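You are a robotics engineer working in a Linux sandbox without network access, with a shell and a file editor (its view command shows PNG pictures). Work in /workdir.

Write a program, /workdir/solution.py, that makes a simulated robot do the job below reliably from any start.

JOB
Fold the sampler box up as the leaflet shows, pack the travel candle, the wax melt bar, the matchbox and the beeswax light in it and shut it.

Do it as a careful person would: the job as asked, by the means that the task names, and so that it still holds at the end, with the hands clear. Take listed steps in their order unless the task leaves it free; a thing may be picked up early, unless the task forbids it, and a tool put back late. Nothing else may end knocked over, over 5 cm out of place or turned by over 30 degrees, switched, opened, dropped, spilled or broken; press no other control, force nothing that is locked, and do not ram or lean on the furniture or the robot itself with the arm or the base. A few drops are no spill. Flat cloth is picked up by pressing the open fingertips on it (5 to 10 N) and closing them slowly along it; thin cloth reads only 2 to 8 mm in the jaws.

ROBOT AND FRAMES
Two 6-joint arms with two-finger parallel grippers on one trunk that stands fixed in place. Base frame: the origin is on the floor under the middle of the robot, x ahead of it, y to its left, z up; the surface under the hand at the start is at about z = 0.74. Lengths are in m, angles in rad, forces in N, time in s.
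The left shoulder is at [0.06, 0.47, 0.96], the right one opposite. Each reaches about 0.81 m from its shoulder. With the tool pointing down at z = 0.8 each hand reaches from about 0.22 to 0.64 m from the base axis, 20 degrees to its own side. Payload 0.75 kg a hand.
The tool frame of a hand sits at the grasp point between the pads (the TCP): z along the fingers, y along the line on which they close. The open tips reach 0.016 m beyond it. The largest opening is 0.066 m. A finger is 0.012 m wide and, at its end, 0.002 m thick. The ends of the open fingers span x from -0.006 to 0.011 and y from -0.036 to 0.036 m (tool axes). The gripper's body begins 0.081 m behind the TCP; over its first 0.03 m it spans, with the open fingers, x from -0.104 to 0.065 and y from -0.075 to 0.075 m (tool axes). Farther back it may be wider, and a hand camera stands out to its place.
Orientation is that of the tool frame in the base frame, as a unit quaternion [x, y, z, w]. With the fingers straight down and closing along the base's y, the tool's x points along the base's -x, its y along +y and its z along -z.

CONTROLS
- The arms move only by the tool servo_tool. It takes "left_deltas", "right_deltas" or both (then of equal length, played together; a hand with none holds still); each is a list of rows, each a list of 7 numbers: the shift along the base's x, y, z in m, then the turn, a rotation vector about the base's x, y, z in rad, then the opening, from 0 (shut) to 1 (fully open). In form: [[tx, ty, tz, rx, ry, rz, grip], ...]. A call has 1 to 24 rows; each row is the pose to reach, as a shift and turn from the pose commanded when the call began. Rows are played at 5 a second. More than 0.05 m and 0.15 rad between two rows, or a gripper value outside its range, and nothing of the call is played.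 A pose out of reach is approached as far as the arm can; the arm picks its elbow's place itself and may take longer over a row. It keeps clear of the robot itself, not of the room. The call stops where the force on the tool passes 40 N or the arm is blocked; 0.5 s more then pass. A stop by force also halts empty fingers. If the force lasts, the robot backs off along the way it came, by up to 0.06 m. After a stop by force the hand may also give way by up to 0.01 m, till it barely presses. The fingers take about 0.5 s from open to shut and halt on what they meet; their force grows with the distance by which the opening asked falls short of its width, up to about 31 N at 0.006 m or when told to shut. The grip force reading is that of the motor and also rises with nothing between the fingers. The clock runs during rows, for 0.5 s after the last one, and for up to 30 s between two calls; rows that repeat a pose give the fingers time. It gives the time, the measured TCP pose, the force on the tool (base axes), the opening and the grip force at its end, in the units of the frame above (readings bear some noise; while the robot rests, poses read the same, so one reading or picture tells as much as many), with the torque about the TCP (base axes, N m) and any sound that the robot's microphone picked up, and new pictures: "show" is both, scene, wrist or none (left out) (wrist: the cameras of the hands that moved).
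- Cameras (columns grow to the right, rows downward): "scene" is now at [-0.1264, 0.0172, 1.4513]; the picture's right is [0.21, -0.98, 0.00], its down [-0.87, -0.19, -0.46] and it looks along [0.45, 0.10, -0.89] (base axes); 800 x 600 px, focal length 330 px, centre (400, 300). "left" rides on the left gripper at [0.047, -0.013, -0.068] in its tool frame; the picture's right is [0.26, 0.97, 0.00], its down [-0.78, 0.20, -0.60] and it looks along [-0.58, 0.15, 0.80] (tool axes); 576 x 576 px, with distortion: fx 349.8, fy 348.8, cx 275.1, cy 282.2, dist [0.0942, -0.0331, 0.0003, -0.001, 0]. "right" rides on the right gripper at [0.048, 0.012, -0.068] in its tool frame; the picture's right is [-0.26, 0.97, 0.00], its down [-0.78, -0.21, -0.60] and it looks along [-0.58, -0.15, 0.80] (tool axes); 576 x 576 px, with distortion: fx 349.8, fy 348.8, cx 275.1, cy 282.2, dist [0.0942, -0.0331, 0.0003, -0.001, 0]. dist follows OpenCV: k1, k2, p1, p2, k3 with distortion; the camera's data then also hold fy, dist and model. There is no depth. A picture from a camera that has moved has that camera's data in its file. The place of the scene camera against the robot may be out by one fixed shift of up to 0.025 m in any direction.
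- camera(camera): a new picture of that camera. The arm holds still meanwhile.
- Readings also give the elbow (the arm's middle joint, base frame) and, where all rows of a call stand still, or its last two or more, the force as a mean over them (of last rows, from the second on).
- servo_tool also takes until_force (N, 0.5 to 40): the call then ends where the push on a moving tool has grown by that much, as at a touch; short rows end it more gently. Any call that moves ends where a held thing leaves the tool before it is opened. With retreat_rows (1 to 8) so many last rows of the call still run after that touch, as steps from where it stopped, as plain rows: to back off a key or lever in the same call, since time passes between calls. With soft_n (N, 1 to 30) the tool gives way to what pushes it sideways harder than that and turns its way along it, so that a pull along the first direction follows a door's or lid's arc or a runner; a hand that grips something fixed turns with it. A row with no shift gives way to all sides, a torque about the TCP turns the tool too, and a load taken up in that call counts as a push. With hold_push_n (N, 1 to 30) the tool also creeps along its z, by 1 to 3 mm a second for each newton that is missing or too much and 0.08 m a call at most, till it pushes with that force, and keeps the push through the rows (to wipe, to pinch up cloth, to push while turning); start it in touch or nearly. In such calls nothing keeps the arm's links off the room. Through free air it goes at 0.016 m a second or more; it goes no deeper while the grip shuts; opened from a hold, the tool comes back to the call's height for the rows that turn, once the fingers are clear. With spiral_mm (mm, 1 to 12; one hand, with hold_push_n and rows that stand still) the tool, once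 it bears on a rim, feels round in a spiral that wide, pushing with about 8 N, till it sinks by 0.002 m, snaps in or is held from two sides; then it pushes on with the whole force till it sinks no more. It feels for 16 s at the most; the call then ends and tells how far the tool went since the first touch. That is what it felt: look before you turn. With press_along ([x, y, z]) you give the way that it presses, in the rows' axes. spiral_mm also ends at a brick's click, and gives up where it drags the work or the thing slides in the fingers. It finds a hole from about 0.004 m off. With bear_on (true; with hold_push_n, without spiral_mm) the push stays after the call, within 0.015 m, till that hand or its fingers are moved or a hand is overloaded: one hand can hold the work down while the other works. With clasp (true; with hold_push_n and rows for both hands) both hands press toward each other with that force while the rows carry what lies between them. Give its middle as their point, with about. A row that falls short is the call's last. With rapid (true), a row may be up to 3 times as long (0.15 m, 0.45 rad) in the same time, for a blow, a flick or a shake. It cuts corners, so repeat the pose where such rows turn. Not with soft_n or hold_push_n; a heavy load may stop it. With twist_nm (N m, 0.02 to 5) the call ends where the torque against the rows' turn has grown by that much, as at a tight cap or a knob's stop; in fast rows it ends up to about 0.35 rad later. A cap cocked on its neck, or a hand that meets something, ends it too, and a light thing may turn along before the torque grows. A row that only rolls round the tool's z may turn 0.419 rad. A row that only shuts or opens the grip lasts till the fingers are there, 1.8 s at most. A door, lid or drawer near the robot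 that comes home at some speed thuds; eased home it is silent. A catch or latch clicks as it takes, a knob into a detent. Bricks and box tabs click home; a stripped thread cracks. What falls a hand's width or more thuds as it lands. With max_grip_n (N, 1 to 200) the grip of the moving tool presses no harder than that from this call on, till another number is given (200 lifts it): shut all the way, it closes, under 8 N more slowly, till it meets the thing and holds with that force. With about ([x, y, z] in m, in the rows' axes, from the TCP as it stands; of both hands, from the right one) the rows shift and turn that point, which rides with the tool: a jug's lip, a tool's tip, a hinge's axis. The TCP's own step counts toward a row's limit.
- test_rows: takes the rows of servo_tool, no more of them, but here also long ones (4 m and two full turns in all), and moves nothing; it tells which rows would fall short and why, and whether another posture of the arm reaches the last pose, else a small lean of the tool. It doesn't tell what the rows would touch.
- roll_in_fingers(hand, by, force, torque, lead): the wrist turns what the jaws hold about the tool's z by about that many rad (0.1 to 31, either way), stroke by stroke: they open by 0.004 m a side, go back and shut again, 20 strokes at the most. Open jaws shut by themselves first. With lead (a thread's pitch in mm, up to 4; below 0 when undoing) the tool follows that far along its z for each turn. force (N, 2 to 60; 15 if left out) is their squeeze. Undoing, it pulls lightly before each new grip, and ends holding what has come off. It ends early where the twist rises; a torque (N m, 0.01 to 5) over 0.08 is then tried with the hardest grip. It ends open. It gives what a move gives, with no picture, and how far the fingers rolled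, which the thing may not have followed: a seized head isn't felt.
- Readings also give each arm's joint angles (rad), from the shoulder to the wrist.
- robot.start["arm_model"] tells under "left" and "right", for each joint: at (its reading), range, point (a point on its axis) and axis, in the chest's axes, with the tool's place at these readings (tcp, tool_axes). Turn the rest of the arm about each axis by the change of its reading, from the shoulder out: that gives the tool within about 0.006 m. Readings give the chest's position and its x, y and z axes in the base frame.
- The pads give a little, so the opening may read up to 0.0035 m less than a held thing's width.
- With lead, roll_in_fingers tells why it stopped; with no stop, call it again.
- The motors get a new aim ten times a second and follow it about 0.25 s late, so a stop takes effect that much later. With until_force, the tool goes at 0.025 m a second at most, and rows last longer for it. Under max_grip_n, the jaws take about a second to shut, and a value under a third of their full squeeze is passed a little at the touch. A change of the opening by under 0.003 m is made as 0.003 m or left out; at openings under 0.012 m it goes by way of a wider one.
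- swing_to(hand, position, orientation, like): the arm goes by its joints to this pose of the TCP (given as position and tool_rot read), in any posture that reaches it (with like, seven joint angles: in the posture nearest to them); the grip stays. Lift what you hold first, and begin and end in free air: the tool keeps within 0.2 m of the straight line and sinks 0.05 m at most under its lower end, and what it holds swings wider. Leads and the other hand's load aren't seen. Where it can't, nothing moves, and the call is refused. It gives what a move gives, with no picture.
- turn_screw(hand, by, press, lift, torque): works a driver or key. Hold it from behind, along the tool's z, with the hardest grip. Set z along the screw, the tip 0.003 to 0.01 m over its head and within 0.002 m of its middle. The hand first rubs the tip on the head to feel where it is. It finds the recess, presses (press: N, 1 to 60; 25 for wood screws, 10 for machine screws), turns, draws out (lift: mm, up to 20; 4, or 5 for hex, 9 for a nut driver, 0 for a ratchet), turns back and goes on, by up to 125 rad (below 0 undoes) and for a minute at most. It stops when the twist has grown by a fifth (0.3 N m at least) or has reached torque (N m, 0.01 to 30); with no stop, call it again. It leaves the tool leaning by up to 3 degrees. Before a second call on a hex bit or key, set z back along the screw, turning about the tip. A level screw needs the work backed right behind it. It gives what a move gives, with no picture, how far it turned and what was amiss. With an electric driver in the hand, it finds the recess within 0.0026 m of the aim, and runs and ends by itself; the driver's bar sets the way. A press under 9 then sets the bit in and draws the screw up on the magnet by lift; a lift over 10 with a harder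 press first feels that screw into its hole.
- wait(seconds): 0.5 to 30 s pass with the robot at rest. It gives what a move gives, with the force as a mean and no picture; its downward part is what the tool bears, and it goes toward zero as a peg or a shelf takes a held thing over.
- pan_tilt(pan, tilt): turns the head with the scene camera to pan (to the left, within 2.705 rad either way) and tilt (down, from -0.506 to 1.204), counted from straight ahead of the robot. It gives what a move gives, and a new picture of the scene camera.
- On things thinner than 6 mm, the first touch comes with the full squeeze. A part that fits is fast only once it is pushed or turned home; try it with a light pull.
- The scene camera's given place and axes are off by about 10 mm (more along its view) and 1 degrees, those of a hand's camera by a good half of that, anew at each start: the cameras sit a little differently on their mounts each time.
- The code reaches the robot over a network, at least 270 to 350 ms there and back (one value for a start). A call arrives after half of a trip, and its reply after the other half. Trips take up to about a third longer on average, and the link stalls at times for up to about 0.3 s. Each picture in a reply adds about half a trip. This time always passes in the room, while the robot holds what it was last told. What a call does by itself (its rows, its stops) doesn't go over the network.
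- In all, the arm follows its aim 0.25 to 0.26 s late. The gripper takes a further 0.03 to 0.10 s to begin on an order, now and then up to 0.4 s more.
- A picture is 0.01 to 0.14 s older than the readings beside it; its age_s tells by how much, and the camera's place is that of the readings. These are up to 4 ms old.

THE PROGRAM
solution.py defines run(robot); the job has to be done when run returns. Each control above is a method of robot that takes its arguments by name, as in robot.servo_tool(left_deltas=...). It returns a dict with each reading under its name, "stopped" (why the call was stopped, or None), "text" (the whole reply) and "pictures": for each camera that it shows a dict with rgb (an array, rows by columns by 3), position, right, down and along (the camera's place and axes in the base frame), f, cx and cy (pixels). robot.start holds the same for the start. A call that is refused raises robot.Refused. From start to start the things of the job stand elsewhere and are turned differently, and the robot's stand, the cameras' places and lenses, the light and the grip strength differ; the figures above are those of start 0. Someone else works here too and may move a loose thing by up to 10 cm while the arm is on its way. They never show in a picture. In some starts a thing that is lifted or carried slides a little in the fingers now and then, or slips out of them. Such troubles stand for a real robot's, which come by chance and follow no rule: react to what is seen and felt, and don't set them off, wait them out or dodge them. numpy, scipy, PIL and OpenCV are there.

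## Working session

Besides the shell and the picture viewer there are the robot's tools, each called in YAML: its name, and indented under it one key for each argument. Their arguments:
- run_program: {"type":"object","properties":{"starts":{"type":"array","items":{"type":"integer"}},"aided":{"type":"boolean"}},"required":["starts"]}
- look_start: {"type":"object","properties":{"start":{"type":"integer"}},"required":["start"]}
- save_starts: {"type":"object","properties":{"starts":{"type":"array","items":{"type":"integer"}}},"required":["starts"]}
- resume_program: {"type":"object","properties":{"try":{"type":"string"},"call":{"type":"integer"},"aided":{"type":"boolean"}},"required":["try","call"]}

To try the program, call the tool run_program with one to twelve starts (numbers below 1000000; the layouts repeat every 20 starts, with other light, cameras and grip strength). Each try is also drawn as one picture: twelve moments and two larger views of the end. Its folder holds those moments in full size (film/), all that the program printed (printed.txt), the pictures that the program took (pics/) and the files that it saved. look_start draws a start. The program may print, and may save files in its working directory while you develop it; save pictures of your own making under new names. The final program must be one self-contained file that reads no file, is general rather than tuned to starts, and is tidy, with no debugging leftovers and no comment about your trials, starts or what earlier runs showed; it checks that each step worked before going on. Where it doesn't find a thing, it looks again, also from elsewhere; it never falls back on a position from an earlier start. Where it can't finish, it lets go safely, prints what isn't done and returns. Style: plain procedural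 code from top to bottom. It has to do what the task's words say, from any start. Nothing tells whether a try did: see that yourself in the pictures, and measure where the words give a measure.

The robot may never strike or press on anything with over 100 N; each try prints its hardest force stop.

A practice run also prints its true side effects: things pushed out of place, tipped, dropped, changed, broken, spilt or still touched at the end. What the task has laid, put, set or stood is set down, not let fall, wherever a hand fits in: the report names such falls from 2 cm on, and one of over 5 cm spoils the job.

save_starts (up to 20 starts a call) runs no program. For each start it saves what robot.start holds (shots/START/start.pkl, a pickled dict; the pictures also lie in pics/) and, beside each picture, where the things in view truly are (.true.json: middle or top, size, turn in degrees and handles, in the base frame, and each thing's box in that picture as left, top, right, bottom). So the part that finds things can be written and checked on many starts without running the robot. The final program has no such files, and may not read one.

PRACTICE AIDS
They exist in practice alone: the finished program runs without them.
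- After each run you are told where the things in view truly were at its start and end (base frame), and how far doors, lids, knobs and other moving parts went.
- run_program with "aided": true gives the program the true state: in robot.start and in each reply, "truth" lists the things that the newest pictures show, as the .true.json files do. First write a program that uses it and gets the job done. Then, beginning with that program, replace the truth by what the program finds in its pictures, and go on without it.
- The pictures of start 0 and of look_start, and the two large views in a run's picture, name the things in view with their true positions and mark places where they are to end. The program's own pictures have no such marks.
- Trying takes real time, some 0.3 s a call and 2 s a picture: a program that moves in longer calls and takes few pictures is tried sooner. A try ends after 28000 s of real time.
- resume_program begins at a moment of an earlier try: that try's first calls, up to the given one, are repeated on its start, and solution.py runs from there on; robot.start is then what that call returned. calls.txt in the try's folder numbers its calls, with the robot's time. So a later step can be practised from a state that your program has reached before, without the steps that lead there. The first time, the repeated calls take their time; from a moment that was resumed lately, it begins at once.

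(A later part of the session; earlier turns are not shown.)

run_program:
  starts: [48,60,61,62,63,64,65,66,67,68,69,70]
  aided: false

```text
start 48: the program ran to its end; ended at 1423 s after 593 calls; force stops 0; side effects: none; picture: runs/128_start48/film.png
truly, at the start (base frame, m): sampler box middle [0.469, 0.042, 0.741], turned 155.0 degrees; travel candle middle [0.352, -0.399, 0.75], turned -108.0 degrees; sampler box inside top [0.468, 0.041, 0.743], turned 155.0 degrees; wax melt bar middle [0.468, -0.423, 0.749], turned 0.0 degrees; matchbox middle [0.589, -0.466, 0.748], turned -17.0 degrees; beeswax light middle [0.457, 0.294, 0.749], turned 61.0 degrees; sampler box right side middle [0.368, 0.089, 0.741], turned to 0.0 degrees (shut 90.0, open 0.0); sampler box right back ear middle [0.324, -0.007, 0.741], turned to 0.0 degrees (shut 90.0, open 0.0); sampler box back wall middle [0.425, -0.054, 0.741], turned to -0.0 degrees (shut 90.0, open 0.0); sampler box right front ear middle [0.413, 0.186, 0.741], turned to -0.0 degrees (shut 90.0, open 0.0); sampler box right lid wing middle [0.289, -0.107, 0.741], turned to 0.0 degrees (shut 90.0, open 0.0); sampler box lid flap middle [0.342, -0.234, 0.741], turned to 0.0 degrees (shut 90.0, open 0.0); sampler box front wall middle [0.514, 0.139, 0.741], turned to -0.0 degrees (shut 90.0, open 0.0); sampler box lid middle [0.382, -0.146, 0.741], turned to 0.0 degrees (shut 90.0, open 0.0); sampler box wall top middle [0.525, 0.164, 0.741], turned to -0.0 degrees (shut 90.0, open 0.0); sampler box left lid wing middle [0.473, -0.191, 0.741], turned to 0.0 degrees (shut 90.0, open 0.0)
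truly, at the end (base frame, m): sampler box middle [0.403, 0.012, 0.741], turned 180.0 degrees; fan vane middle [0.462, 0.555, 0.764], turned 0.0 degrees; fan vane middle [0.462, 0.61, 0.764], turned 0.0 degrees; fan vane middle [0.462, 0.665, 0.764], turned 0.0 degrees; fan vane middle [0.627, 0.555, 0.764], turned 0.0 degrees; sampler box wall top middle [0.404, 0.091, 0.791], turned to 85.8 degrees (shut 90.0, open 0.0); fan vane middle [0.627, 0.61, 0.764], turned 0.0 degrees; sampler box right front ear middle [0.346, 0.091, 0.766], turned to 89.6 degrees (shut 90.0, open 0.0); sampler box front wall middle [0.404, 0.094, 0.766], turned to 89.4 degrees (shut 90.0, open 0.0); sampler box inner wall middle [0.404, 0.087, 0.767], turned to 93.3 degrees (shut 90.0, open 0.0); sampler box lid flap middle [0.404, 0.083, 0.766], turned to 88.4 degrees (shut 90.0, open 0.0); fan vane middle [0.627, 0.665, 0.764], turned 0.0 degrees; sampler box back wall middle [0.403, -0.07, 0.766], turned to 90.0 degrees (shut 90.0, open 0.0)
truly, parts that move: sampler box right side turns from 90 (shut) to 0 (open) degrees: 0 at the start, 0 to 146.7 on the way, 89.4 at the end; sampler box right back ear turns from 90 (shut) to 0 (open) degrees: 0 at the start, -27.9 to 140.3 on the way, 89.6 at the end; sampler box back wall turns from 90 (shut) to 0 (open) degrees: -0 at the start, -1.4 to 90.5 on the way, 90 at the end; sampler box right front ear turns from 90 (shut) to 0 (open) degrees: -0 at the start, -27.9 to 143.8 on the way, 89.6 at the end; sampler box right lid wing turns from 90 (shut) to 0 (open) degrees: 0 at the start, 0 to 155.4 on the way, 90.1 at the end; sampler box lid flap turns from 90 (shut) to 0 (open) degrees: 0 at the start, 0 to 111 on the way, 88.4 at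 the end; sampler box front wall turns from 90 (shut) to 0 (open) degrees: -0 at the start, -0.1 to 90.8 on the way, 89.4 at the end; sampler box lid turns from 90 (shut) to 0 (open) degrees: 0 at the start, -0.4 to 91.8 on the way, 91.8 at the end
The box is folded, packed and shut.

start 60: the program ran to its end; ended at 1475 s after 633 calls; force stops 0; side effects: none; picture: runs/128_start60/film.png
truly, at the start (base frame, m): sampler box middle [0.471, 0.061, 0.741], turned -177.0 degrees; travel candle middle [0.411, -0.321, 0.75], turned 121.0 degrees; sampler box inside top [0.471, 0.06, 0.743], turned -177.0 degrees; wax melt bar middle [0.516, -0.34, 0.749], turned 89.0 degrees; matchbox middle [0.609, -0.269, 0.748], turned -123.0 degrees; beeswax light middle [0.419, 0.372, 0.749], turned -26.0 degrees; sampler box right side middle [0.36, 0.055, 0.741], turned to 0.0 degrees (shut 90.0, open 0.0); sampler box right front ear middle [0.354, 0.163, 0.741], turned to -0.0 degrees (shut 90.0, open 0.0); sampler box right back ear middle [0.366, -0.05, 0.741], turned to 0.0 degrees (shut 90.0, open 0.0); sampler box front wall middle [0.465, 0.168, 0.741], turned to -0.0 degrees (shut 90.0, open 0.0); sampler box wall top middle [0.463, 0.195, 0.741], turned to -0.0 degrees (shut 90.0, open 0.0); sampler box inner wall middle [0.461, 0.223, 0.741], turned to 0.0 degrees (shut 90.0, open 0.0); sampler box right lid wing middle [0.382, -0.154, 0.741], turned to 0.0 degrees (shut 90.0, open 0.0); sampler box back wall middle [0.476, -0.045, 0.741], turned to -0.0 degrees (shut 90.0, open 0.0); sampler box lid flap middle [0.487, -0.242, 0.741], turned to 0.0 degrees (shut 90.0, open 0.0); sampler box lid middle [0.482, -0.146, 0.741], turned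 to 0.0 degrees (shut 90.0, open 0.0)
truly, at the end (base frame, m): sampler box middle [0.389, 0.024, 0.741], turned 180.0 degrees; fan vane middle [0.412, 0.705, 0.764], turned 0.0 degrees; sampler box wall top middle [0.389, 0.102, 0.791], turned to 84.2 degrees (shut 90.0, open 0.0); fan vane middle [0.412, 0.76, 0.764], turned 0.0 degrees; sampler box right front ear middle [0.332, 0.103, 0.766], turned to 89.6 degrees (shut 90.0, open 0.0); sampler box front wall middle [0.389, 0.106, 0.766], turned to 89.4 degrees (shut 90.0, open 0.0); sampler box inner wall middle [0.389, 0.099, 0.767], turned to 95.0 degrees (shut 90.0, open 0.0); sampler box lid flap middle [0.389, 0.095, 0.764], turned to 87.9 degrees (shut 90.0, open 0.0); fan vane middle [0.577, 0.705, 0.764], turned 0.0 degrees
truly, parts that move: sampler box right side turns from 90 (shut) to 0 (open) degrees: 0 at the start, 0 to 146.8 on the way, 89.4 at the end; sampler box right front ear turns from 90 (shut) to 0 (open) degrees: -0 at the start, -27.9 to 141.6 on the way, 89.6 at the end; sampler box right back ear turns from 90 (shut) to 0 (open) degrees: 0 at the start, -27.9 to 140.2 on the way, 89.6 at the end; sampler box front wall turns from 90 (shut) to 0 (open) degrees: -0 at the start, -2.2 to 91.3 on the way, 89.4 at the end; sampler box wall top turns from 90 (shut) to 0 (open) degrees: -0 at the start, -0.4 to 98.3 on the way, 84.2 at the end; sampler box inner wall turns from 90 (shut) to 0 (open) degrees: 0 at the start, -0.2 to 109 on the way, 95 at the end; sampler box right lid wing turns from 90 (shut) to 0 (open) degrees: 0 at the start, 0 to 157.2 on the way, 91.2 at the end; sampler box back wall turns from 90 (shut) to 0 (open) degrees: -0 at the start, -1.4 to 90.5 on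 the way, 90 at the end
The box is folded, packed and shut.

start 61: the program ran to its end; ended at 1662 s after 721 calls; force stops 0; side effects: none; picture: runs/128_start61/film.png
truly, at the start (base frame, m): sampler box middle [0.482, -0.072, 0.741], turned 29.0 degrees; travel candle middle [0.351, -0.288, 0.75], turned -129.0 degrees; sampler box inside top [0.481, -0.07, 0.743], turned 29.0 degrees; wax melt bar middle [0.398, -0.398, 0.749], turned 7.0 degrees; matchbox middle [0.568, -0.365, 0.748], turned 47.0 degrees; beeswax light middle [0.467, 0.344, 0.749], turned 11.0 degrees; sampler box left front ear middle [0.438, -0.22, 0.741], turned to -0.0 degrees (shut 90.0, open 0.0); sampler box left side middle [0.385, -0.127, 0.741], turned to 0.0 degrees (shut 90.0, open 0.0); sampler box left lid wing middle [0.291, 0.062, 0.741], turned to 0.0 degrees (shut 90.0, open 0.0); sampler box left back ear middle [0.333, -0.034, 0.741], turned to 0.0 degrees (shut 90.0, open 0.0); sampler box inner wall middle [0.561, -0.213, 0.741], turned to 0.0 degrees (shut 90.0, open 0.0); sampler box wall top middle [0.548, -0.189, 0.741], turned to -0.0 degrees (shut 90.0, open 0.0); sampler box front wall middle [0.534, -0.164, 0.741], turned to -0.0 degrees (shut 90.0, open 0.0); sampler box lid middle [0.38, 0.109, 0.741], turned to 0.0 degrees (shut 90.0, open 0.0); sampler box back wall middle [0.43, 0.021, 0.741], turned to -0.0 degrees (shut 90.0, open 0.0); sampler box lid flap middle [0.333, 0.193, 0.741], turned to 0.0 degrees (shut 90.0, open 0.0)
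truly, at the end (base frame, m): sampler box middle [0.387, -0.015, 0.741], turned 3.0 degrees; travel candle middle [0.341, -0.04, 0.753], turned -157.0 degrees; sampler box inside top [0.386, -0.014, 0.743], turned 3.0 degrees; wax melt bar middle [0.417, -0.044, 0.752], turned 3.0 degrees; matchbox middle [0.351, 0.025, 0.751], turned -1.0 degrees; beeswax light middle [0.417, 0.013, 0.752], turned 32.0 degrees; fan vane middle [0.412, 0.705, 0.764], turned 0.0 degrees; fan vane middle [0.412, 0.76, 0.764], turned 0.0 degrees; sampler box wall top middle [0.39, -0.094, 0.791], turned to 86.6 degrees (shut 90.0, open 0.0); sampler box front wall middle [0.391, -0.097, 0.766], turned to 89.4 degrees (shut 90.0, open 0.0); sampler box inner wall middle [0.39, -0.09, 0.767], turned to 92.5 degrees (shut 90.0, open 0.0); sampler box lid flap middle [0.39, -0.085, 0.771], turned to 87.3 degrees (shut 90.0, open 0.0); fan vane middle [0.577, 0.705, 0.764], turned 0.0 degrees; sampler box back wall middle [0.383, 0.067, 0.766], turned to 87.4 degrees (shut 90.0, open 0.0)
truly, parts that move: sampler box left front ear turns from 90 (shut) to 0 (open) degrees: -0 at the start, -30.2 to 148.2 on the way, 89.6 at the end; sampler box left side turns from 90 (shut) to 0 (open) degrees: 0 at the start, 0 to 147.4 on the way, 89.5 at the end; sampler box left lid wing turns from 90 (shut) to 0 (open) degrees: 0 at the start, 0 to 162 on the way, 95.7 at the end; sampler box left back ear turns from 90 (shut) to 0 (open) degrees: 0 at the start, -30.1 to 141.3 on the way, 89.4 at the end; sampler box inner wall turns from 90 (shut) to 0 (open) degrees: 0 at the start, -0.2 to 109.1 on the way, 92.5 at the end; sampler box wall top turns from 90 (shut) to 0 (open) degrees: -0 at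 the start, -0.3 to 99.3 on the way, 86.6 at the end; sampler box front wall turns from 90 (shut) to 0 (open) degrees: -0 at the start, -1.1 to 90.7 on the way, 89.4 at the end; sampler box lid turns from 90 (shut) to 0 (open) degrees: 0 at the start, -0.3 to 92.7 on the way, 92.3 at the end
raise sides: the box has moved
The box is folded, packed and shut.

start 62: the program ran to its end; ended at 1467 s after 630 calls; force stops 0; side effects: none; picture: runs/128_start62/film.png
truly, at the start (base frame, m): sampler box middle [0.409, 0.002, 0.741], turned -174.0 degrees; travel candle middle [0.472, -0.392, 0.75], turned -117.0 degrees; sampler box inside top [0.409, 0.0, 0.743], turned -174.0 degrees; wax melt bar middle [0.298, -0.356, 0.749], turned -61.0 degrees; matchbox middle [0.671, -0.171, 0.748], turned 128.0 degrees; beeswax light middle [0.515, 0.232, 0.749], turned 166.0 degrees; sampler box lid flap middle [0.44, -0.3, 0.741], turned to 0.0 degrees (shut 90.0, open 0.0); sampler box lid middle [0.43, -0.204, 0.741], turned to 0.0 degrees (shut 90.0, open 0.0); sampler box right front ear middle [0.288, 0.098, 0.741], turned to -0.0 degrees (shut 90.0, open 0.0); sampler box right lid wing middle [0.33, -0.218, 0.741], turned to 0.0 degrees (shut 90.0, open 0.0); sampler box right side middle [0.299, -0.009, 0.741], turned to 0.0 degrees (shut 90.0, open 0.0); sampler box left lid wing middle [0.531, -0.197, 0.741], turned to 0.0 degrees (shut 90.0, open 0.0); sampler box front wall middle [0.398, 0.108, 0.741], turned to -0.0 degrees (shut 90.0, open 0.0); sampler box wall top middle [0.396, 0.135, 0.741], turned to -0.0 degrees (shut 90.0, open 0.0); sampler box inner wall middle [0.393, 0.163, 0.741], turned to 0.0 degrees (shut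 90.0, open 0.0); sampler box right back ear middle [0.31, -0.114, 0.741], turned to 0.0 degrees (shut 90.0, open 0.0)
truly, at the end (base frame, m): sampler box middle [0.387, 0.019, 0.741], turned -178.0 degrees; fan vane middle [0.412, 0.705, 0.764], turned 0.0 degrees; sampler box wall top middle [0.383, 0.097, 0.791], turned to 85.7 degrees (shut 90.0, open 0.0); fan vane middle [0.412, 0.76, 0.764], turned 0.0 degrees; sampler box front wall middle [0.383, 0.1, 0.766], turned to 89.4 degrees (shut 90.0, open 0.0); sampler box right front ear middle [0.326, 0.095, 0.766], turned to 89.6 degrees (shut 90.0, open 0.0); sampler box inner wall middle [0.383, 0.093, 0.767], turned to 93.5 degrees (shut 90.0, open 0.0); sampler box lid flap middle [0.384, 0.09, 0.769], turned to 89.5 degrees (shut 90.0, open 0.0); fan vane middle [0.577, 0.705, 0.764], turned 0.0 degrees
truly, parts that move: sampler box lid flap turns from 90 (shut) to 0 (open) degrees: 0 at the start, 0 to 109.2 on the way, 89.5 at the end; sampler box lid turns from 90 (shut) to 0 (open) degrees: 0 at the start, -0.3 to 90.7 on the way, 90.7 at the end; sampler box right front ear turns from 90 (shut) to 0 (open) degrees: -0 at the start, -25.9 to 142.3 on the way, 89.6 at the end; sampler box right lid wing turns from 90 (shut) to 0 (open) degrees: 0 at the start, 0 to 161.9 on the way, 95.7 at the end; sampler box right side turns from 90 (shut) to 0 (open) degrees: 0 at the start, 0 to 145.6 on the way, 89.2 at the end; sampler box left lid wing turns from 90 (shut) to 0 (open) degrees: 0 at the start, 0 to 152.2 on the way, 88 at the end; sampler box front wall turns from 90 (shut) to 0 (open) degrees: -0 at the start, -0.9 to 91 on the way, 89.4 at the end; sampler box wall top turns from 90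 (shut) to 0 (open) degrees: -0 at the start, -0.3 to 99.3 on the way, 85.7 at the end
The box is folded, packed and shut.

start 63: the program ran to its end; ended at 1722 s after 679 calls; force stops 0; side effects: none; picture: runs/128_start63/film.png
truly, at the start (base frame, m): sampler box middle [0.391, 0.005, 0.741], turned -174.0 degrees; travel candle middle [0.377, -0.36, 0.75], turned 49.0 degrees; sampler box inside top [0.391, 0.003, 0.743], turned -174.0 degrees; wax melt bar middle [0.557, -0.521, 0.749], turned 51.0 degrees; matchbox middle [0.284, -0.37, 0.748], turned 64.0 degrees; beeswax light middle [0.433, 0.264, 0.749], turned -49.0 degrees; sampler box front wall middle [0.379, 0.111, 0.741], turned to -0.0 degrees (shut 90.0, open 0.0); sampler box right side middle [0.28, -0.007, 0.741], turned to 0.0 degrees (shut 90.0, open 0.0); sampler box wall top middle [0.376, 0.138, 0.741], turned to -0.0 degrees (shut 90.0, open 0.0); sampler box right front ear middle [0.269, 0.1, 0.741], turned to -0.0 degrees (shut 90.0, open 0.0); sampler box inner wall middle [0.373, 0.166, 0.741], turned to 0.0 degrees (shut 90.0, open 0.0); sampler box left side middle [0.501, 0.017, 0.741], turned to 0.0 degrees (shut 90.0, open 0.0); sampler box back wall middle [0.402, -0.101, 0.741], turned to -0.0 degrees (shut 90.0, open 0.0); sampler box left front ear middle [0.489, 0.124, 0.741], turned to -0.0 degrees (shut 90.0, open 0.0); sampler box lid flap middle [0.423, -0.297, 0.741], turned to 0.0 degrees (shut 90.0, open 0.0); sampler box right back ear middle [0.292, -0.112, 0.741], turned to 0.0 degrees (shut 90.0, open 0.0)
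truly, at the end (base frame, m): sampler box middle [0.368, 0.096, 0.741], turned -161.0 degrees; travel candle middle [0.337, 0.053, 0.753], turned 51.0 degrees; sampler box inside top [0.369, 0.095, 0.743], turned -161.0 degrees; wax melt bar middle [0.411, 0.069, 0.752], turned 18.0 degrees; matchbox middle [0.329, 0.113, 0.751], turned 19.0 degrees; beeswax light middle [0.393, 0.13, 0.752], turned -15.0 degrees; fan vane middle [0.362, 0.605, 0.764], turned 0.0 degrees; fan vane middle [0.362, 0.66, 0.764], turned 0.0 degrees; sampler box wall top middle [0.343, 0.171, 0.791], turned to 87.0 degrees (shut 90.0, open 0.0); fan vane middle [0.527, 0.605, 0.764], turned 0.0 degrees; sampler box front wall middle [0.342, 0.174, 0.766], turned to 89.4 degrees (shut 90.0, open 0.0); sampler box lid flap middle [0.44, -0.115, 0.897], turned to 64.4 degrees (shut 90.0, open 0.0); fan vane middle [0.362, 0.715, 0.764], turned 0.0 degrees; sampler box inner wall middle [0.344, 0.167, 0.767], turned to 92.2 degrees (shut 90.0, open 0.0); fan vane middle [0.527, 0.66, 0.764], turned 0.0 degrees; sampler box right lid wing middle [0.345, -0.086, 0.84], turned to 94.5 degrees (shut 90.0, open 0.0)
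truly, parts that move: sampler box front wall turns from 90 (shut) to 0 (open) degrees: -0 at the start, -1.4 to 90.9 on the way, 89.4 at the end; sampler box right side turns from 90 (shut) to 0 (open) degrees: 0 at the start, 0 to 145.5 on the way, 89.5 at the end; sampler box wall top turns from 90 (shut) to 0 (open) degrees: -0 at the start, -0.3 to 98.4 on the way, 87 at the end; sampler box right front ear turns from 90 (shut) to 0 (open) degrees: -0 at the start, -25.5 to 144.3 on the way, 89.6 at the end; sampler box inner wall turns from 90 (shut) to 0 (open) degrees: 0 at the start, -1 to 108.1 on the way, 92.2 at the end; sampler box left side turns from 90 (shut) to 0 (open) degrees: 0 at the start, 0 to 148.2 on the way, 89 at the end; sampler box back wall turns from 90 (shut) to 0 (open) degrees: -0 at the start, -1.6 to 90.5 on the way, 36.7 at the end; sampler box left front ear turns from 90 (shut) to 0 (open) degrees: -0 at the start, -33.3 to 150.4 on the way, 89.6 at the end
shut lid: the box has moved
shut lid: the box is not seen
shut lid: the box is not seen
shut lid: the box is not seen
shut lid: the box is not seen
shut lid: the box is not seen
shut lid: the box is not seen
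Not done: shutting the lid

start 64: the program ran to its end; ended at 1403 s after 614 calls; force stops 0; side effects: none; picture: runs/128_start64/film.png
truly, at the start (base frame, m): sampler box middle [0.453, 0.16, 0.741], turned 168.0 degrees; travel candle middle [0.602, -0.297, 0.75], turned 148.0 degrees; sampler box inside top [0.452, 0.158, 0.743], turned 168.0 degrees; wax melt bar middle [0.513, -0.352, 0.749], turned -99.0 degrees; matchbox middle [0.359, -0.276, 0.748], turned -160.0 degrees; beeswax light middle [0.444, 0.404, 0.749], turned -39.0 degrees; sampler box right back ear middle [0.323, 0.079, 0.741], turned to 0.0 degrees (shut 90.0, open 0.0); sampler box right side middle [0.344, 0.182, 0.741], turned to 0.0 degrees (shut 90.0, open 0.0); sampler box back wall middle [0.431, 0.056, 0.741], turned to -0.0 degrees (shut 90.0, open 0.0); sampler box right lid wing middle [0.312, -0.026, 0.741], turned to 0.0 degrees (shut 90.0, open 0.0); sampler box lid middle [0.411, -0.043, 0.741], turned to 0.0 degrees (shut 90.0, open 0.0); sampler box lid flap middle [0.392, -0.138, 0.741], turned to 0.0 degrees (shut 90.0, open 0.0); sampler box right front ear middle [0.366, 0.287, 0.741], turned to -0.0 degrees (shut 90.0, open 0.0); sampler box left back ear middle [0.54, 0.034, 0.741], turned to 0.0 degrees (shut 90.0, open 0.0); sampler box front wall middle [0.474, 0.264, 0.741], turned to -0.0 degrees (shut 90.0, open 0.0); sampler box left side middle [0.562, 0.138, 0.741], turned to 0.0 degrees (shut 90.0, open 0.0)
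truly, at the end (base frame, m): sampler box middle [0.397, 0.014, 0.741], turned 179.0 degrees; sampler box wall top middle [0.398, 0.093, 0.791], turned to 88.2 degrees (shut 90.0, open 0.0); sampler box right front ear middle [0.341, 0.094, 0.766], turned to 89.6 degrees (shut 90.0, open 0.0); sampler box front wall middle [0.398, 0.096, 0.766], turned to 89.4 degrees (shut 90.0, open 0.0); fan vane middle [0.462, 0.755, 0.764], turned 0.0 degrees; sampler box inner wall middle [0.398, 0.089, 0.767], turned to 91.0 degrees (shut 90.0, open 0.0); sampler box lid flap middle [0.398, 0.086, 0.765], turned to 88.3 degrees (shut 90.0, open 0.0)
truly, parts that move: sampler box right back ear turns from 90 (shut) to 0 (open) degrees: 0 at the start, -19.5 to 145.1 on the way, 89.6 at the end; sampler box right side turns from 90 (shut) to 0 (open) degrees: 0 at the start, 0 to 143.3 on the way, 89.4 at the end; sampler box back wall turns from 90 (shut) to 0 (open) degrees: -0 at the start, -1.3 to 90.5 on the way, 90 at the end; sampler box right lid wing turns from 90 (shut) to 0 (open) degrees: 0 at the start, 0 to 159.5 on the way, 94.2 at the end; sampler box lid turns from 90 (shut) to 0 (open) degrees: 0 at the start, -1.2 to 91.9 on the way, 91.9 at the end; sampler box lid flap turns from 90 (shut) to 0 (open) degrees: 0 at the start, 0 to 112.8 on the way, 88.3 at the end; sampler box right front ear turns from 90 (shut) to 0 (open) degrees: -0 at the start, -19.6 to 144.1 on the way, 89.6 at the end; sampler box left back ear turns from 90 (shut) to 0 (open) degrees: 0 at the start, -38.6 to 152.6 on the way, 89.6 at the end
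The box is folded, packed and shut.

start 65: the program ran to its end; ended at 1612 s after 704 calls; force stops 1, the hardest at 40 N; side effects: none; picture: runs/128_start65/film.png
truly, at the start (base frame, m): sampler box middle [0.451, 0.027, 0.741], turned 169.0 degrees; travel candle middle [0.674, -0.387, 0.75], turned -49.0 degrees; sampler box inside top [0.45, 0.026, 0.743], turned 169.0 degrees; wax melt bar middle [0.441, -0.414, 0.749], turned -129.0 degrees; matchbox middle [0.572, -0.305, 0.748], turned 107.0 degrees; beeswax light middle [0.36, 0.266, 0.749], turned -7.0 degrees; sampler box right side middle [0.341, 0.048, 0.741], turned to 0.0 degrees (shut 90.0, open 0.0); sampler box right front ear middle [0.361, 0.154, 0.741], turned to -0.0 degrees (shut 90.0, open 0.0); sampler box front wall middle [0.47, 0.132, 0.741], turned to -0.0 degrees (shut 90.0, open 0.0); sampler box right back ear middle [0.322, -0.056, 0.741], turned to 0.0 degrees (shut 90.0, open 0.0); sampler box wall top middle [0.476, 0.159, 0.741], turned to -0.0 degrees (shut 90.0, open 0.0); sampler box inner wall middle [0.481, 0.186, 0.741], turned to 0.0 degrees (shut 90.0, open 0.0); sampler box lid flap middle [0.394, -0.271, 0.741], turned to 0.0 degrees (shut 90.0, open 0.0); sampler box back wall middle [0.431, -0.077, 0.741], turned to -0.0 degrees (shut 90.0, open 0.0); sampler box lid middle [0.412, -0.176, 0.741], turned to 0.0 degrees (shut 90.0, open 0.0); sampler box right lid wing middle [0.312, -0.161, 0.741], turned to 0.0 degrees (shut 90.0, open 0.0)
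truly, at the end (base frame, m): sampler box middle [0.391, 0.021, 0.741], turned 180.0 degrees; fan vane middle [0.412, 0.605, 0.764], turned 0.0 degrees; fan vane middle [0.412, 0.66, 0.764], turned 0.0 degrees; fan vane middle [0.412, 0.715, 0.764], turned 0.0 degrees; fan vane middle [0.577, 0.605, 0.764], turned 0.0 degrees; sampler box wall top middle [0.392, 0.1, 0.791], turned to 87.2 degrees (shut 90.0, open 0.0); fan vane middle [0.577, 0.66, 0.764], turned 0.0 degrees; sampler box right front ear middle [0.334, 0.1, 0.766], turned to 89.6 degrees (shut 90.0, open 0.0); sampler box front wall middle [0.392, 0.103, 0.766], turned to 89.4 degrees (shut 90.0, open 0.0); sampler box inner wall middle [0.392, 0.096, 0.767], turned to 92.0 degrees (shut 90.0, open 0.0); sampler box lid flap middle [0.392, 0.091, 0.773], turned to 87.7 degrees (shut 90.0, open 0.0); fan vane middle [0.577, 0.715, 0.764], turned 0.0 degrees
truly, parts that move: sampler box right side turns from 90 (shut) to 0 (open) degrees: 0 at the start, 0 to 146.1 on the way, 89.4 at the end; sampler box right front ear turns from 90 (shut) to 0 (open) degrees: -0 at the start, -27.1 to 147.7 on the way, 89.6 at the end; sampler box front wall turns from 90 (shut) to 0 (open) degrees: -0 at the start, -1.4 to 90.9 on the way, 89.4 at the end; sampler box right back ear turns from 90 (shut) to 0 (open) degrees: 0 at the start, -27 to 141.5 on the way, 89.4 at the end; sampler box wall top turns from 90 (shut) to 0 (open) degrees: -0 at the start, -0.3 to 98.1 on the way, 87.2 at the end; sampler box inner wall turns from 90 (shut) to 0 (open) degrees: 0 at the start, -1.3 to 108.6 on the way, 92 at the end; sampler box lid flap turns from 90 (shut) to 0 (open) degrees: 0 at the start, 0 to 117.8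 on the way, 87.7 at the end; sampler box back wall turns from 90 (shut) to 0 (open) degrees: -0 at the start, -1.2 to 90.5 on the way, 87.3 at the end
raise sides: the move was stopped: stopped in row 7 (left hand): the force on the tool passed its limit at 40 N (the readings are from after the stop); the commanded pose is now the measured one
The box is folded, packed and shut.

start 66: the program ran to its end; ended at 1419 s after 583 calls; force stops 0; side effects: none; picture: runs/128_start66/film.png
truly, at the start (base frame, m): sampler box middle [0.463, 0.017, 0.741], turned 162.0 degrees; travel candle middle [0.496, -0.408, 0.75], turned 86.0 degrees; sampler box inside top [0.463, 0.016, 0.743], turned 162.0 degrees; wax melt bar middle [0.342, -0.475, 0.749], turned -9.0 degrees; matchbox middle [0.558, -0.287, 0.748], turned -82.0 degrees; beeswax light middle [0.452, 0.345, 0.749], turned 66.0 degrees; sampler box lid flap middle [0.371, -0.272, 0.741], turned to 0.0 degrees (shut 90.0, open 0.0); sampler box left lid wing middle [0.496, -0.214, 0.741], turned to 0.0 degrees (shut 90.0, open 0.0); sampler box right side middle [0.357, 0.051, 0.741], turned to 0.0 degrees (shut 90.0, open 0.0); sampler box right back ear middle [0.326, -0.05, 0.741], turned to 0.0 degrees (shut 90.0, open 0.0); sampler box lid middle [0.401, -0.18, 0.741], turned to 0.0 degrees (shut 90.0, open 0.0); sampler box right front ear middle [0.39, 0.153, 0.741], turned to -0.0 degrees (shut 90.0, open 0.0); sampler box right lid wing middle [0.304, -0.153, 0.741], turned to 0.0 degrees (shut 90.0, open 0.0); sampler box back wall middle [0.431, -0.084, 0.741], turned to -0.0 degrees (shut 90.0, open 0.0); sampler box front wall middle [0.495, 0.119, 0.741], turned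 to -0.0 degrees (shut 90.0, open 0.0); sampler box left back ear middle [0.537, -0.117, 0.741], turned to 0.0 degrees (shut 90.0, open 0.0)
truly, at the end (base frame, m): sampler box middle [0.381, 0.015, 0.741], turned -179.0 degrees; fan vane middle [0.462, 0.655, 0.764], turned 0.0 degrees; fan vane middle [0.462, 0.71, 0.764], turned 0.0 degrees; sampler box wall top middle [0.381, 0.094, 0.791], turned to 86.7 degrees (shut 90.0, open 0.0); sampler box front wall middle [0.381, 0.097, 0.766], turned to 89.4 degrees (shut 90.0, open 0.0); sampler box right front ear middle [0.323, 0.093, 0.766], turned to 89.6 degrees (shut 90.0, open 0.0); fan vane middle [0.462, 0.765, 0.764], turned 0.0 degrees; sampler box inner wall middle [0.381, 0.09, 0.767], turned to 92.5 degrees (shut 90.0, open 0.0); sampler box lid flap middle [0.381, 0.086, 0.764], turned to 87.7 degrees (shut 90.0, open 0.0)
truly, parts that move: sampler box lid flap turns from 90 (shut) to 0 (open) degrees: 0 at the start, 0 to 112.6 on the way, 87.7 at the end; sampler box left lid wing turns from 90 (shut) to 0 (open) degrees: 0 at the start, 0 to 156.7 on the way, 90.9 at the end; sampler box right side turns from 90 (shut) to 0 (open) degrees: 0 at the start, 0 to 146.9 on the way, 89.5 at the end; sampler box right back ear turns from 90 (shut) to 0 (open) degrees: 0 at the start, -27.9 to 140.3 on the way, 89.6 at the end; sampler box lid turns from 90 (shut) to 0 (open) degrees: 0 at the start, -0.3 to 92.5 on the way, 92.5 at the end; sampler box right front ear turns from 90 (shut) to 0 (open) degrees: -0 at the start, -27.9 to 142.6 on the way, 89.6 at the end; sampler box right lid wing turns from 90 (shut) to 0 (open) degrees: 0 at the start, 0 to 152.4 on the way, 88.6 at the end; sampler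 box back wall turns from 90 (shut) to 0 (open) degrees: -0 at the start, -1.5 to 90.5 on the way, 90 at the end
The box is folded, packed and shut.

start 67: the program ran to its end; ended at 1508 s after 636 calls; force stops 0; side effects: none; picture: runs/128_start67/film.png
truly, at the start (base frame, m): sampler box middle [0.454, 0.077, 0.741], turned 157.0 degrees; travel candle middle [0.511, -0.29, 0.75], turned 103.0 degrees; sampler box inside top [0.454, 0.075, 0.743], turned 157.0 degrees; wax melt bar middle [0.45, -0.385, 0.749], turned 3.0 degrees; matchbox middle [0.655, -0.183, 0.748], turned 8.0 degrees; beeswax light middle [0.423, 0.427, 0.749], turned 41.0 degrees; sampler box right side middle [0.352, 0.121, 0.741], turned to 0.0 degrees (shut 90.0, open 0.0); sampler box right front ear middle [0.395, 0.22, 0.741], turned to -0.0 degrees (shut 90.0, open 0.0); sampler box right back ear middle [0.31, 0.024, 0.741], turned to 0.0 degrees (shut 90.0, open 0.0); sampler box lid flap middle [0.333, -0.202, 0.741], turned to 0.0 degrees (shut 90.0, open 0.0); sampler box lid middle [0.372, -0.113, 0.741], turned to -0.0 degrees (shut 90.0, open 0.0); sampler box right lid wing middle [0.278, -0.076, 0.741], turned to 0.0 degrees (shut 90.0, open 0.0); sampler box front wall middle [0.497, 0.175, 0.741], turned to -0.0 degrees (shut 90.0, open 0.0); sampler box back wall middle [0.412, -0.02, 0.741], turned to -0.0 degrees (shut 90.0, open 0.0); sampler box wall top middle [0.508, 0.2, 0.741], turned to -0.0 degrees (shut 90.0, open 0.0); sampler box left lid wing middle [0.463, -0.156, 0.741], turned to 0.0 degrees (shut 90.0, open 0.0)
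truly, at the end (base frame, m): sampler box middle [0.39, 0.017, 0.741], turned -180.0 degrees; fan vane middle [0.462, 0.705, 0.764], turned 0.0 degrees; sampler box wall top middle [0.389, 0.095, 0.791], turned to 86.5 degrees (shut 90.0, open 0.0); sampler box right front ear middle [0.332, 0.095, 0.766], turned to 89.6 degrees (shut 90.0, open 0.0); sampler box front wall middle [0.389, 0.099, 0.766], turned to 89.4 degrees (shut 90.0, open 0.0); sampler box inner wall middle [0.389, 0.092, 0.767], turned to 92.7 degrees (shut 90.0, open 0.0); fan vane middle [0.462, 0.76, 0.764], turned 0.0 degrees; sampler box lid flap middle [0.389, 0.087, 0.764], turned to 84.9 degrees (shut 90.0, open 0.0)
truly, parts that move: sampler box right side turns from 90 (shut) to 0 (open) degrees: 0 at the start, 0 to 145.4 on the way, 89.7 at the end; sampler box right front ear turns from 90 (shut) to 0 (open) degrees: -0 at the start, -25.2 to 147.5 on the way, 89.6 at the end; sampler box right back ear turns from 90 (shut) to 0 (open) degrees: 0 at the start, -25.2 to 142.7 on the way, 89.4 at the end; sampler box lid flap turns from 90 (shut) to 0 (open) degrees: 0 at the start, 0 to 115.4 on the way, 84.9 at the end; sampler box lid turns from 90 (shut) to 0 (open) degrees: -0 at the start, -0.8 to 94.8 on the way, 94.8 at the end; sampler box right lid wing turns from 90 (shut) to 0 (open) degrees: 0 at the start, 0 to 156.3 on the way, 90.7 at the end; sampler box front wall turns from 90 (shut) to 0 (open) degrees: -0 at the start, -0.2 to 90.8 on the way, 89.4 at the end; sampler box back wall turns from 90 (shut) to 0 (open) degrees: -0 at the start, -2.1 to 90.5 on the way, 87.6 at the end
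The box is folded, packed and shut.

start 68: the program ran to its end; ended at 1372 s after 589 calls; force stops 0; side effects: none; picture: runs/128_start68/film.png
truly, at the start (base frame, m): sampler box middle [0.469, 0.042, 0.741], turned 155.0 degrees; travel candle middle [0.352, -0.399, 0.75], turned -108.0 degrees; sampler box inside top [0.468, 0.041, 0.743], turned 155.0 degrees; wax melt bar middle [0.468, -0.423, 0.749], turned 0.0 degrees; matchbox middle [0.589, -0.466, 0.748], turned -17.0 degrees; beeswax light middle [0.457, 0.294, 0.749], turned 61.0 degrees; sampler box lid flap middle [0.342, -0.234, 0.741], turned to 0.0 degrees (shut 90.0, open 0.0); sampler box right back ear middle [0.324, -0.007, 0.741], turned to 0.0 degrees (shut 90.0, open 0.0); sampler box left lid wing middle [0.473, -0.191, 0.741], turned to 0.0 degrees (shut 90.0, open 0.0); sampler box lid middle [0.382, -0.146, 0.741], turned to 0.0 degrees (shut 90.0, open 0.0); sampler box right side middle [0.368, 0.089, 0.741], turned to 0.0 degrees (shut 90.0, open 0.0); sampler box right lid wing middle [0.289, -0.107, 0.741], turned to 0.0 degrees (shut 90.0, open 0.0); sampler box back wall middle [0.425, -0.054, 0.741], turned to -0.0 degrees (shut 90.0, open 0.0); sampler box left back ear middle [0.526, -0.1, 0.741], turned to 0.0 degrees (shut 90.0, open 0.0); sampler box right front ear middle [0.413, 0.186, 0.741], turned to -0.0 degrees (shut 90.0, open 0.0); sampler box front wall middle [0.514, 0.139, 0.741], turned to -0.0 degrees (shut 90.0, open 0.0)
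truly, at the end (base frame, m): sampler box middle [0.407, 0.024, 0.741], turned 180.0 degrees; fan vane middle [0.462, 0.555, 0.764], turned 0.0 degrees; fan vane middle [0.462, 0.61, 0.764], turned 0.0 degrees; fan vane middle [0.462, 0.665, 0.764], turned 0.0 degrees; fan vane middle [0.627, 0.555, 0.764], turned 0.0 degrees; sampler box wall top middle [0.408, 0.103, 0.791], turned to 84.5 degrees (shut 90.0, open 0.0); sampler box right front ear middle [0.35, 0.103, 0.766], turned to 89.6 degrees (shut 90.0, open 0.0); sampler box front wall middle [0.408, 0.106, 0.766], turned to 89.4 degrees (shut 90.0, open 0.0); fan vane middle [0.627, 0.61, 0.764], turned 0.0 degrees; sampler box inner wall middle [0.408, 0.099, 0.767], turned to 94.6 degrees (shut 90.0, open 0.0); sampler box lid flap middle [0.408, 0.095, 0.766], turned to 88.6 degrees (shut 90.0, open 0.0); fan vane middle [0.627, 0.665, 0.764], turned 0.0 degrees
truly, parts that move: sampler box lid flap turns from 90 (shut) to 0 (open) degrees: 0 at the start, 0 to 110.1 on the way, 88.6 at the end; sampler box right back ear turns from 90 (shut) to 0 (open) degrees: 0 at the start, -27.9 to 140.1 on the way, 89.6 at the end; sampler box left lid wing turns from 90 (shut) to 0 (open) degrees: 0 at the start, 0 to 154 on the way, 88.9 at the end; sampler box lid turns from 90 (shut) to 0 (open) degrees: 0 at the start, -0.5 to 91.6 on the way, 91.6 at the end; sampler box right side turns from 90 (shut) to 0 (open) degrees: 0 at the start, 0 to 146.7 on the way, 89.3 at the end; sampler box right lid wing turns from 90 (shut) to 0 (open) degrees: 0 at the start, 0 to 158.7 on the way, 91.9 at the end; sampler box back wall turns from 90 (shut) to 0 (open) degrees: -0 at the start, -1.8 to 90.5 on the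 way, 89.9 at the end; sampler box left back ear turns from 90 (shut) to 0 (open) degrees: 0 at the start, -32.2 to 150.5 on the way, 89.6 at the end
The box is folded, packed and shut.

start 69: the program ran to its end; ended at 1397 s after 610 calls; force stops 0; side effects: none; picture: runs/128_start69/film.png
truly, at the start (base frame, m): sampler box middle [0.46, 0.078, 0.741], turned 166.0 degrees; travel candle middle [0.66, -0.229, 0.75], turned -116.0 degrees; sampler box inside top [0.459, 0.076, 0.743], turned 166.0 degrees; wax melt bar middle [0.37, -0.476, 0.749], turned -136.0 degrees; matchbox middle [0.466, -0.339, 0.748], turned -11.0 degrees; beeswax light middle [0.693, 0.322, 0.749], turned -48.0 degrees; sampler box right lid wing middle [0.31, -0.101, 0.741], turned to 0.0 degrees (shut 90.0, open 0.0); sampler box right side middle [0.352, 0.105, 0.741], turned to 0.0 degrees (shut 90.0, open 0.0); sampler box lid flap middle [0.384, -0.216, 0.741], turned to 0.0 degrees (shut 90.0, open 0.0); sampler box right back ear middle [0.326, 0.003, 0.741], turned to 0.0 degrees (shut 90.0, open 0.0); sampler box lid middle [0.408, -0.123, 0.741], turned to 0.0 degrees (shut 90.0, open 0.0); sampler box right front ear middle [0.379, 0.209, 0.741], turned to -0.0 degrees (shut 90.0, open 0.0); sampler box back wall middle [0.433, -0.025, 0.741], turned to -0.0 degrees (shut 90.0, open 0.0); sampler box left lid wing middle [0.505, -0.151, 0.741], turned to 0.0 degrees (shut 90.0, open 0.0); sampler box front wall middle [0.486, 0.181, 0.741], turned to -0.0 degrees (shut 90.0, open 0.0); sampler box wall top middle [0.493, 0.208, 0.741], turned to -0.0 degrees (shut 90.0, open 0.0)
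truly, at the end (base frame, m): sampler box middle [0.395, 0.007, 0.741], turned -180.0 degrees; travel candle middle [0.66, -0.229, 0.75], turned -116.0 degrees; sampler box inside top [0.395, 0.005, 0.743], turned -180.0 degrees; wax melt bar middle [0.426, -0.026, 0.752], turned -179.0 degrees; matchbox middle [0.511, -0.403, 0.748], turned 9.0 degrees; beeswax light middle [0.693, 0.322, 0.749], turned -48.0 degrees; sampler box lid flap middle [0.396, -0.286, 0.759], turned to 63.1 degrees (shut 90.0, open 0.0); sampler box right lid wing middle [0.314, -0.204, 0.76], turned to 89.7 degrees (shut 90.0, open 0.0); fan vane middle [0.462, 0.655, 0.764], turned 0.0 degrees; sampler box lid middle [0.396, -0.201, 0.741], turned to 0.0 degrees (shut 90.0, open 0.0); sampler box left lid wing middle [0.478, -0.204, 0.76], turned to 89.9 degrees (shut 90.0, open 0.0); fan vane middle [0.462, 0.71, 0.764], turned 0.0 degrees; sampler box wall top middle [0.395, 0.085, 0.791], turned to 88.7 degrees (shut 90.0, open 0.0); sampler box right front ear middle [0.337, 0.085, 0.766], turned to 89.6 degrees (shut 90.0, open 0.0); fan vane middle [0.462, 0.765, 0.764], turned 0.0 degrees; sampler box front wall middle [0.395, 0.088, 0.766], turned to 89.4 degrees (shut 90.0, open 0.0)
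truly, parts that move: sampler box right lid wing turns from 90 (shut) to 0 (open) degrees: 0 at the start, 0 to 154.6 on the way, 89.7 at the end; sampler box right side turns from 90 (shut) to 0 (open) degrees: 0 at the start, 0 to 146.1 on the way, 89.2 at the end; sampler box lid flap turns from 90 (shut) to 0 (open) degrees: 0 at the start, 0 to 110.5 on the way, 63.1 at the end; sampler box right back ear turns from 90 (shut) to 0 (open) degrees: 0 at the start, -27.2 to 140.4 on the way, 80 at the end; sampler box lid turns from 90 (shut) to 0 (open) degrees: 0 at the start, -0.4 to 1.5 on the way, 0 at the end; sampler box right front ear turns from 90 (shut) to 0 (open) degrees: -0 at the start, -27.2 to 141.3 on the way, 89.6 at the end; sampler box back wall turns from 90 (shut) to 0 (open) degrees: -0 at the start, -1.4 to 0.6 on the way, -0 at the end; sampler box left lid wing turns from 90 (shut) to 0 (open) degrees: 0 at the start, 0 to 155.3 on the way, 89.9 at the end
pack: the right hand cannot reach [0.362 0.043 0.776]
pack: the right hand cannot reach [0.362 0.043 0.776]
pack: the right hand cannot reach [0.362 0.043 0.776]
pack: the right hand cannot reach [0.362 0.043 0.776]
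pack: the right hand cannot reach [0.362 0.043 0.776]
pack: the right hand cannot reach [0.362 0.043 0.776]
pack: the right hand cannot reach [0.362 0.043 0.776]
Not done: packing the matchbox, packing the travel candle, packing the beeswax light, shutting the lid

start 70: the program ran to its end; ended at 1501 s after 638 calls; force stops 0; side effects: none; picture: runs/128_start70/film.png
truly, at the start (base frame, m): sampler box middle [0.458, 0.15, 0.741], turned 171.0 degrees; travel candle middle [0.429, -0.304, 0.75], turned -96.0 degrees; sampler box inside top [0.458, 0.148, 0.743], turned 171.0 degrees; wax melt bar middle [0.31, -0.316, 0.749], turned 105.0 degrees; matchbox middle [0.523, -0.308, 0.748], turned -11.0 degrees; beeswax light middle [0.629, 0.314, 0.749], turned 119.0 degrees; sampler box right side middle [0.348, 0.168, 0.741], turned to 0.0 degrees (shut 90.0, open 0.0); sampler box right back ear middle [0.332, 0.063, 0.741], turned to 0.0 degrees (shut 90.0, open 0.0); sampler box lid flap middle [0.41, -0.15, 0.741], turned to 0.0 degrees (shut 90.0, open 0.0); sampler box back wall middle [0.441, 0.045, 0.741], turned to -0.0 degrees (shut 90.0, open 0.0); sampler box right front ear middle [0.365, 0.274, 0.741], turned to -0.0 degrees (shut 90.0, open 0.0); sampler box right lid wing middle [0.325, -0.042, 0.741], turned to 0.0 degrees (shut 90.0, open 0.0); sampler box lid middle [0.425, -0.055, 0.741], turned to 0.0 degrees (shut 90.0, open 0.0); sampler box front wall middle [0.475, 0.255, 0.741], turned to -0.0 degrees (shut 90.0, open 0.0); sampler box wall top middle [0.479, 0.283, 0.741], turned to -0.0 degrees (shut 90.0, open 0.0); sampler box left lid wing middle [0.525, -0.074, 0.741], turned to 0.0 degrees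 (shut 90.0, open 0.0)
truly, at the end (base frame, m): sampler box middle [0.394, 0.013, 0.741], turned 179.0 degrees; fan vane middle [0.412, 0.705, 0.764], turned 0.0 degrees; fan vane middle [0.412, 0.76, 0.764], turned 0.0 degrees; sampler box wall top middle [0.395, 0.092, 0.791], turned to 84.6 degrees (shut 90.0, open 0.0); sampler box right front ear middle [0.337, 0.092, 0.766], turned to 89.6 degrees (shut 90.0, open 0.0); sampler box front wall middle [0.395, 0.095, 0.766], turned to 89.4 degrees (shut 90.0, open 0.0); sampler box inner wall middle [0.395, 0.088, 0.767], turned to 94.5 degrees (shut 90.0, open 0.0); fan vane middle [0.577, 0.705, 0.764], turned 0.0 degrees; sampler box lid flap middle [0.395, 0.084, 0.764], turned to 87.8 degrees (shut 90.0, open 0.0); sampler box back wall middle [0.393, -0.068, 0.766], turned to 90.0 degrees (shut 90.0, open 0.0)
truly, parts that move: sampler box right side turns from 90 (shut) to 0 (open) degrees: 0 at the start, 0 to 146 on the way, 89.5 at the end; sampler box right back ear turns from 90 (shut) to 0 (open) degrees: 0 at the start, -26.8 to 139.6 on the way, 89.6 at the end; sampler box lid flap turns from 90 (shut) to 0 (open) degrees: 0 at the start, 0 to 111.7 on the way, 87.8 at the end; sampler box back wall turns from 90 (shut) to 0 (open) degrees: -0 at the start, -1.5 to 90.5 on the way, 90 at the end; sampler box right front ear turns from 90 (shut) to 0 (open) degrees: -0 at the start, -26.9 to 137.4 on the way, 89.6 at the end; sampler box right lid wing turns from 90 (shut) to 0 (open) degrees: 0 at the start, 0 to 155.4 on the way, 90.3 at the end; sampler box lid turns from 90 (shut) to 0 (open) degrees: 0 at the start, -0.3 to 92.4 on the way, 92.4 at the end; sampler box front wall turns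 from 90 (shut) to 0 (open) degrees: -0 at the start, -1.9 to 91.2 on the way, 89.4 at the end
The box is folded, packed and shut.
```

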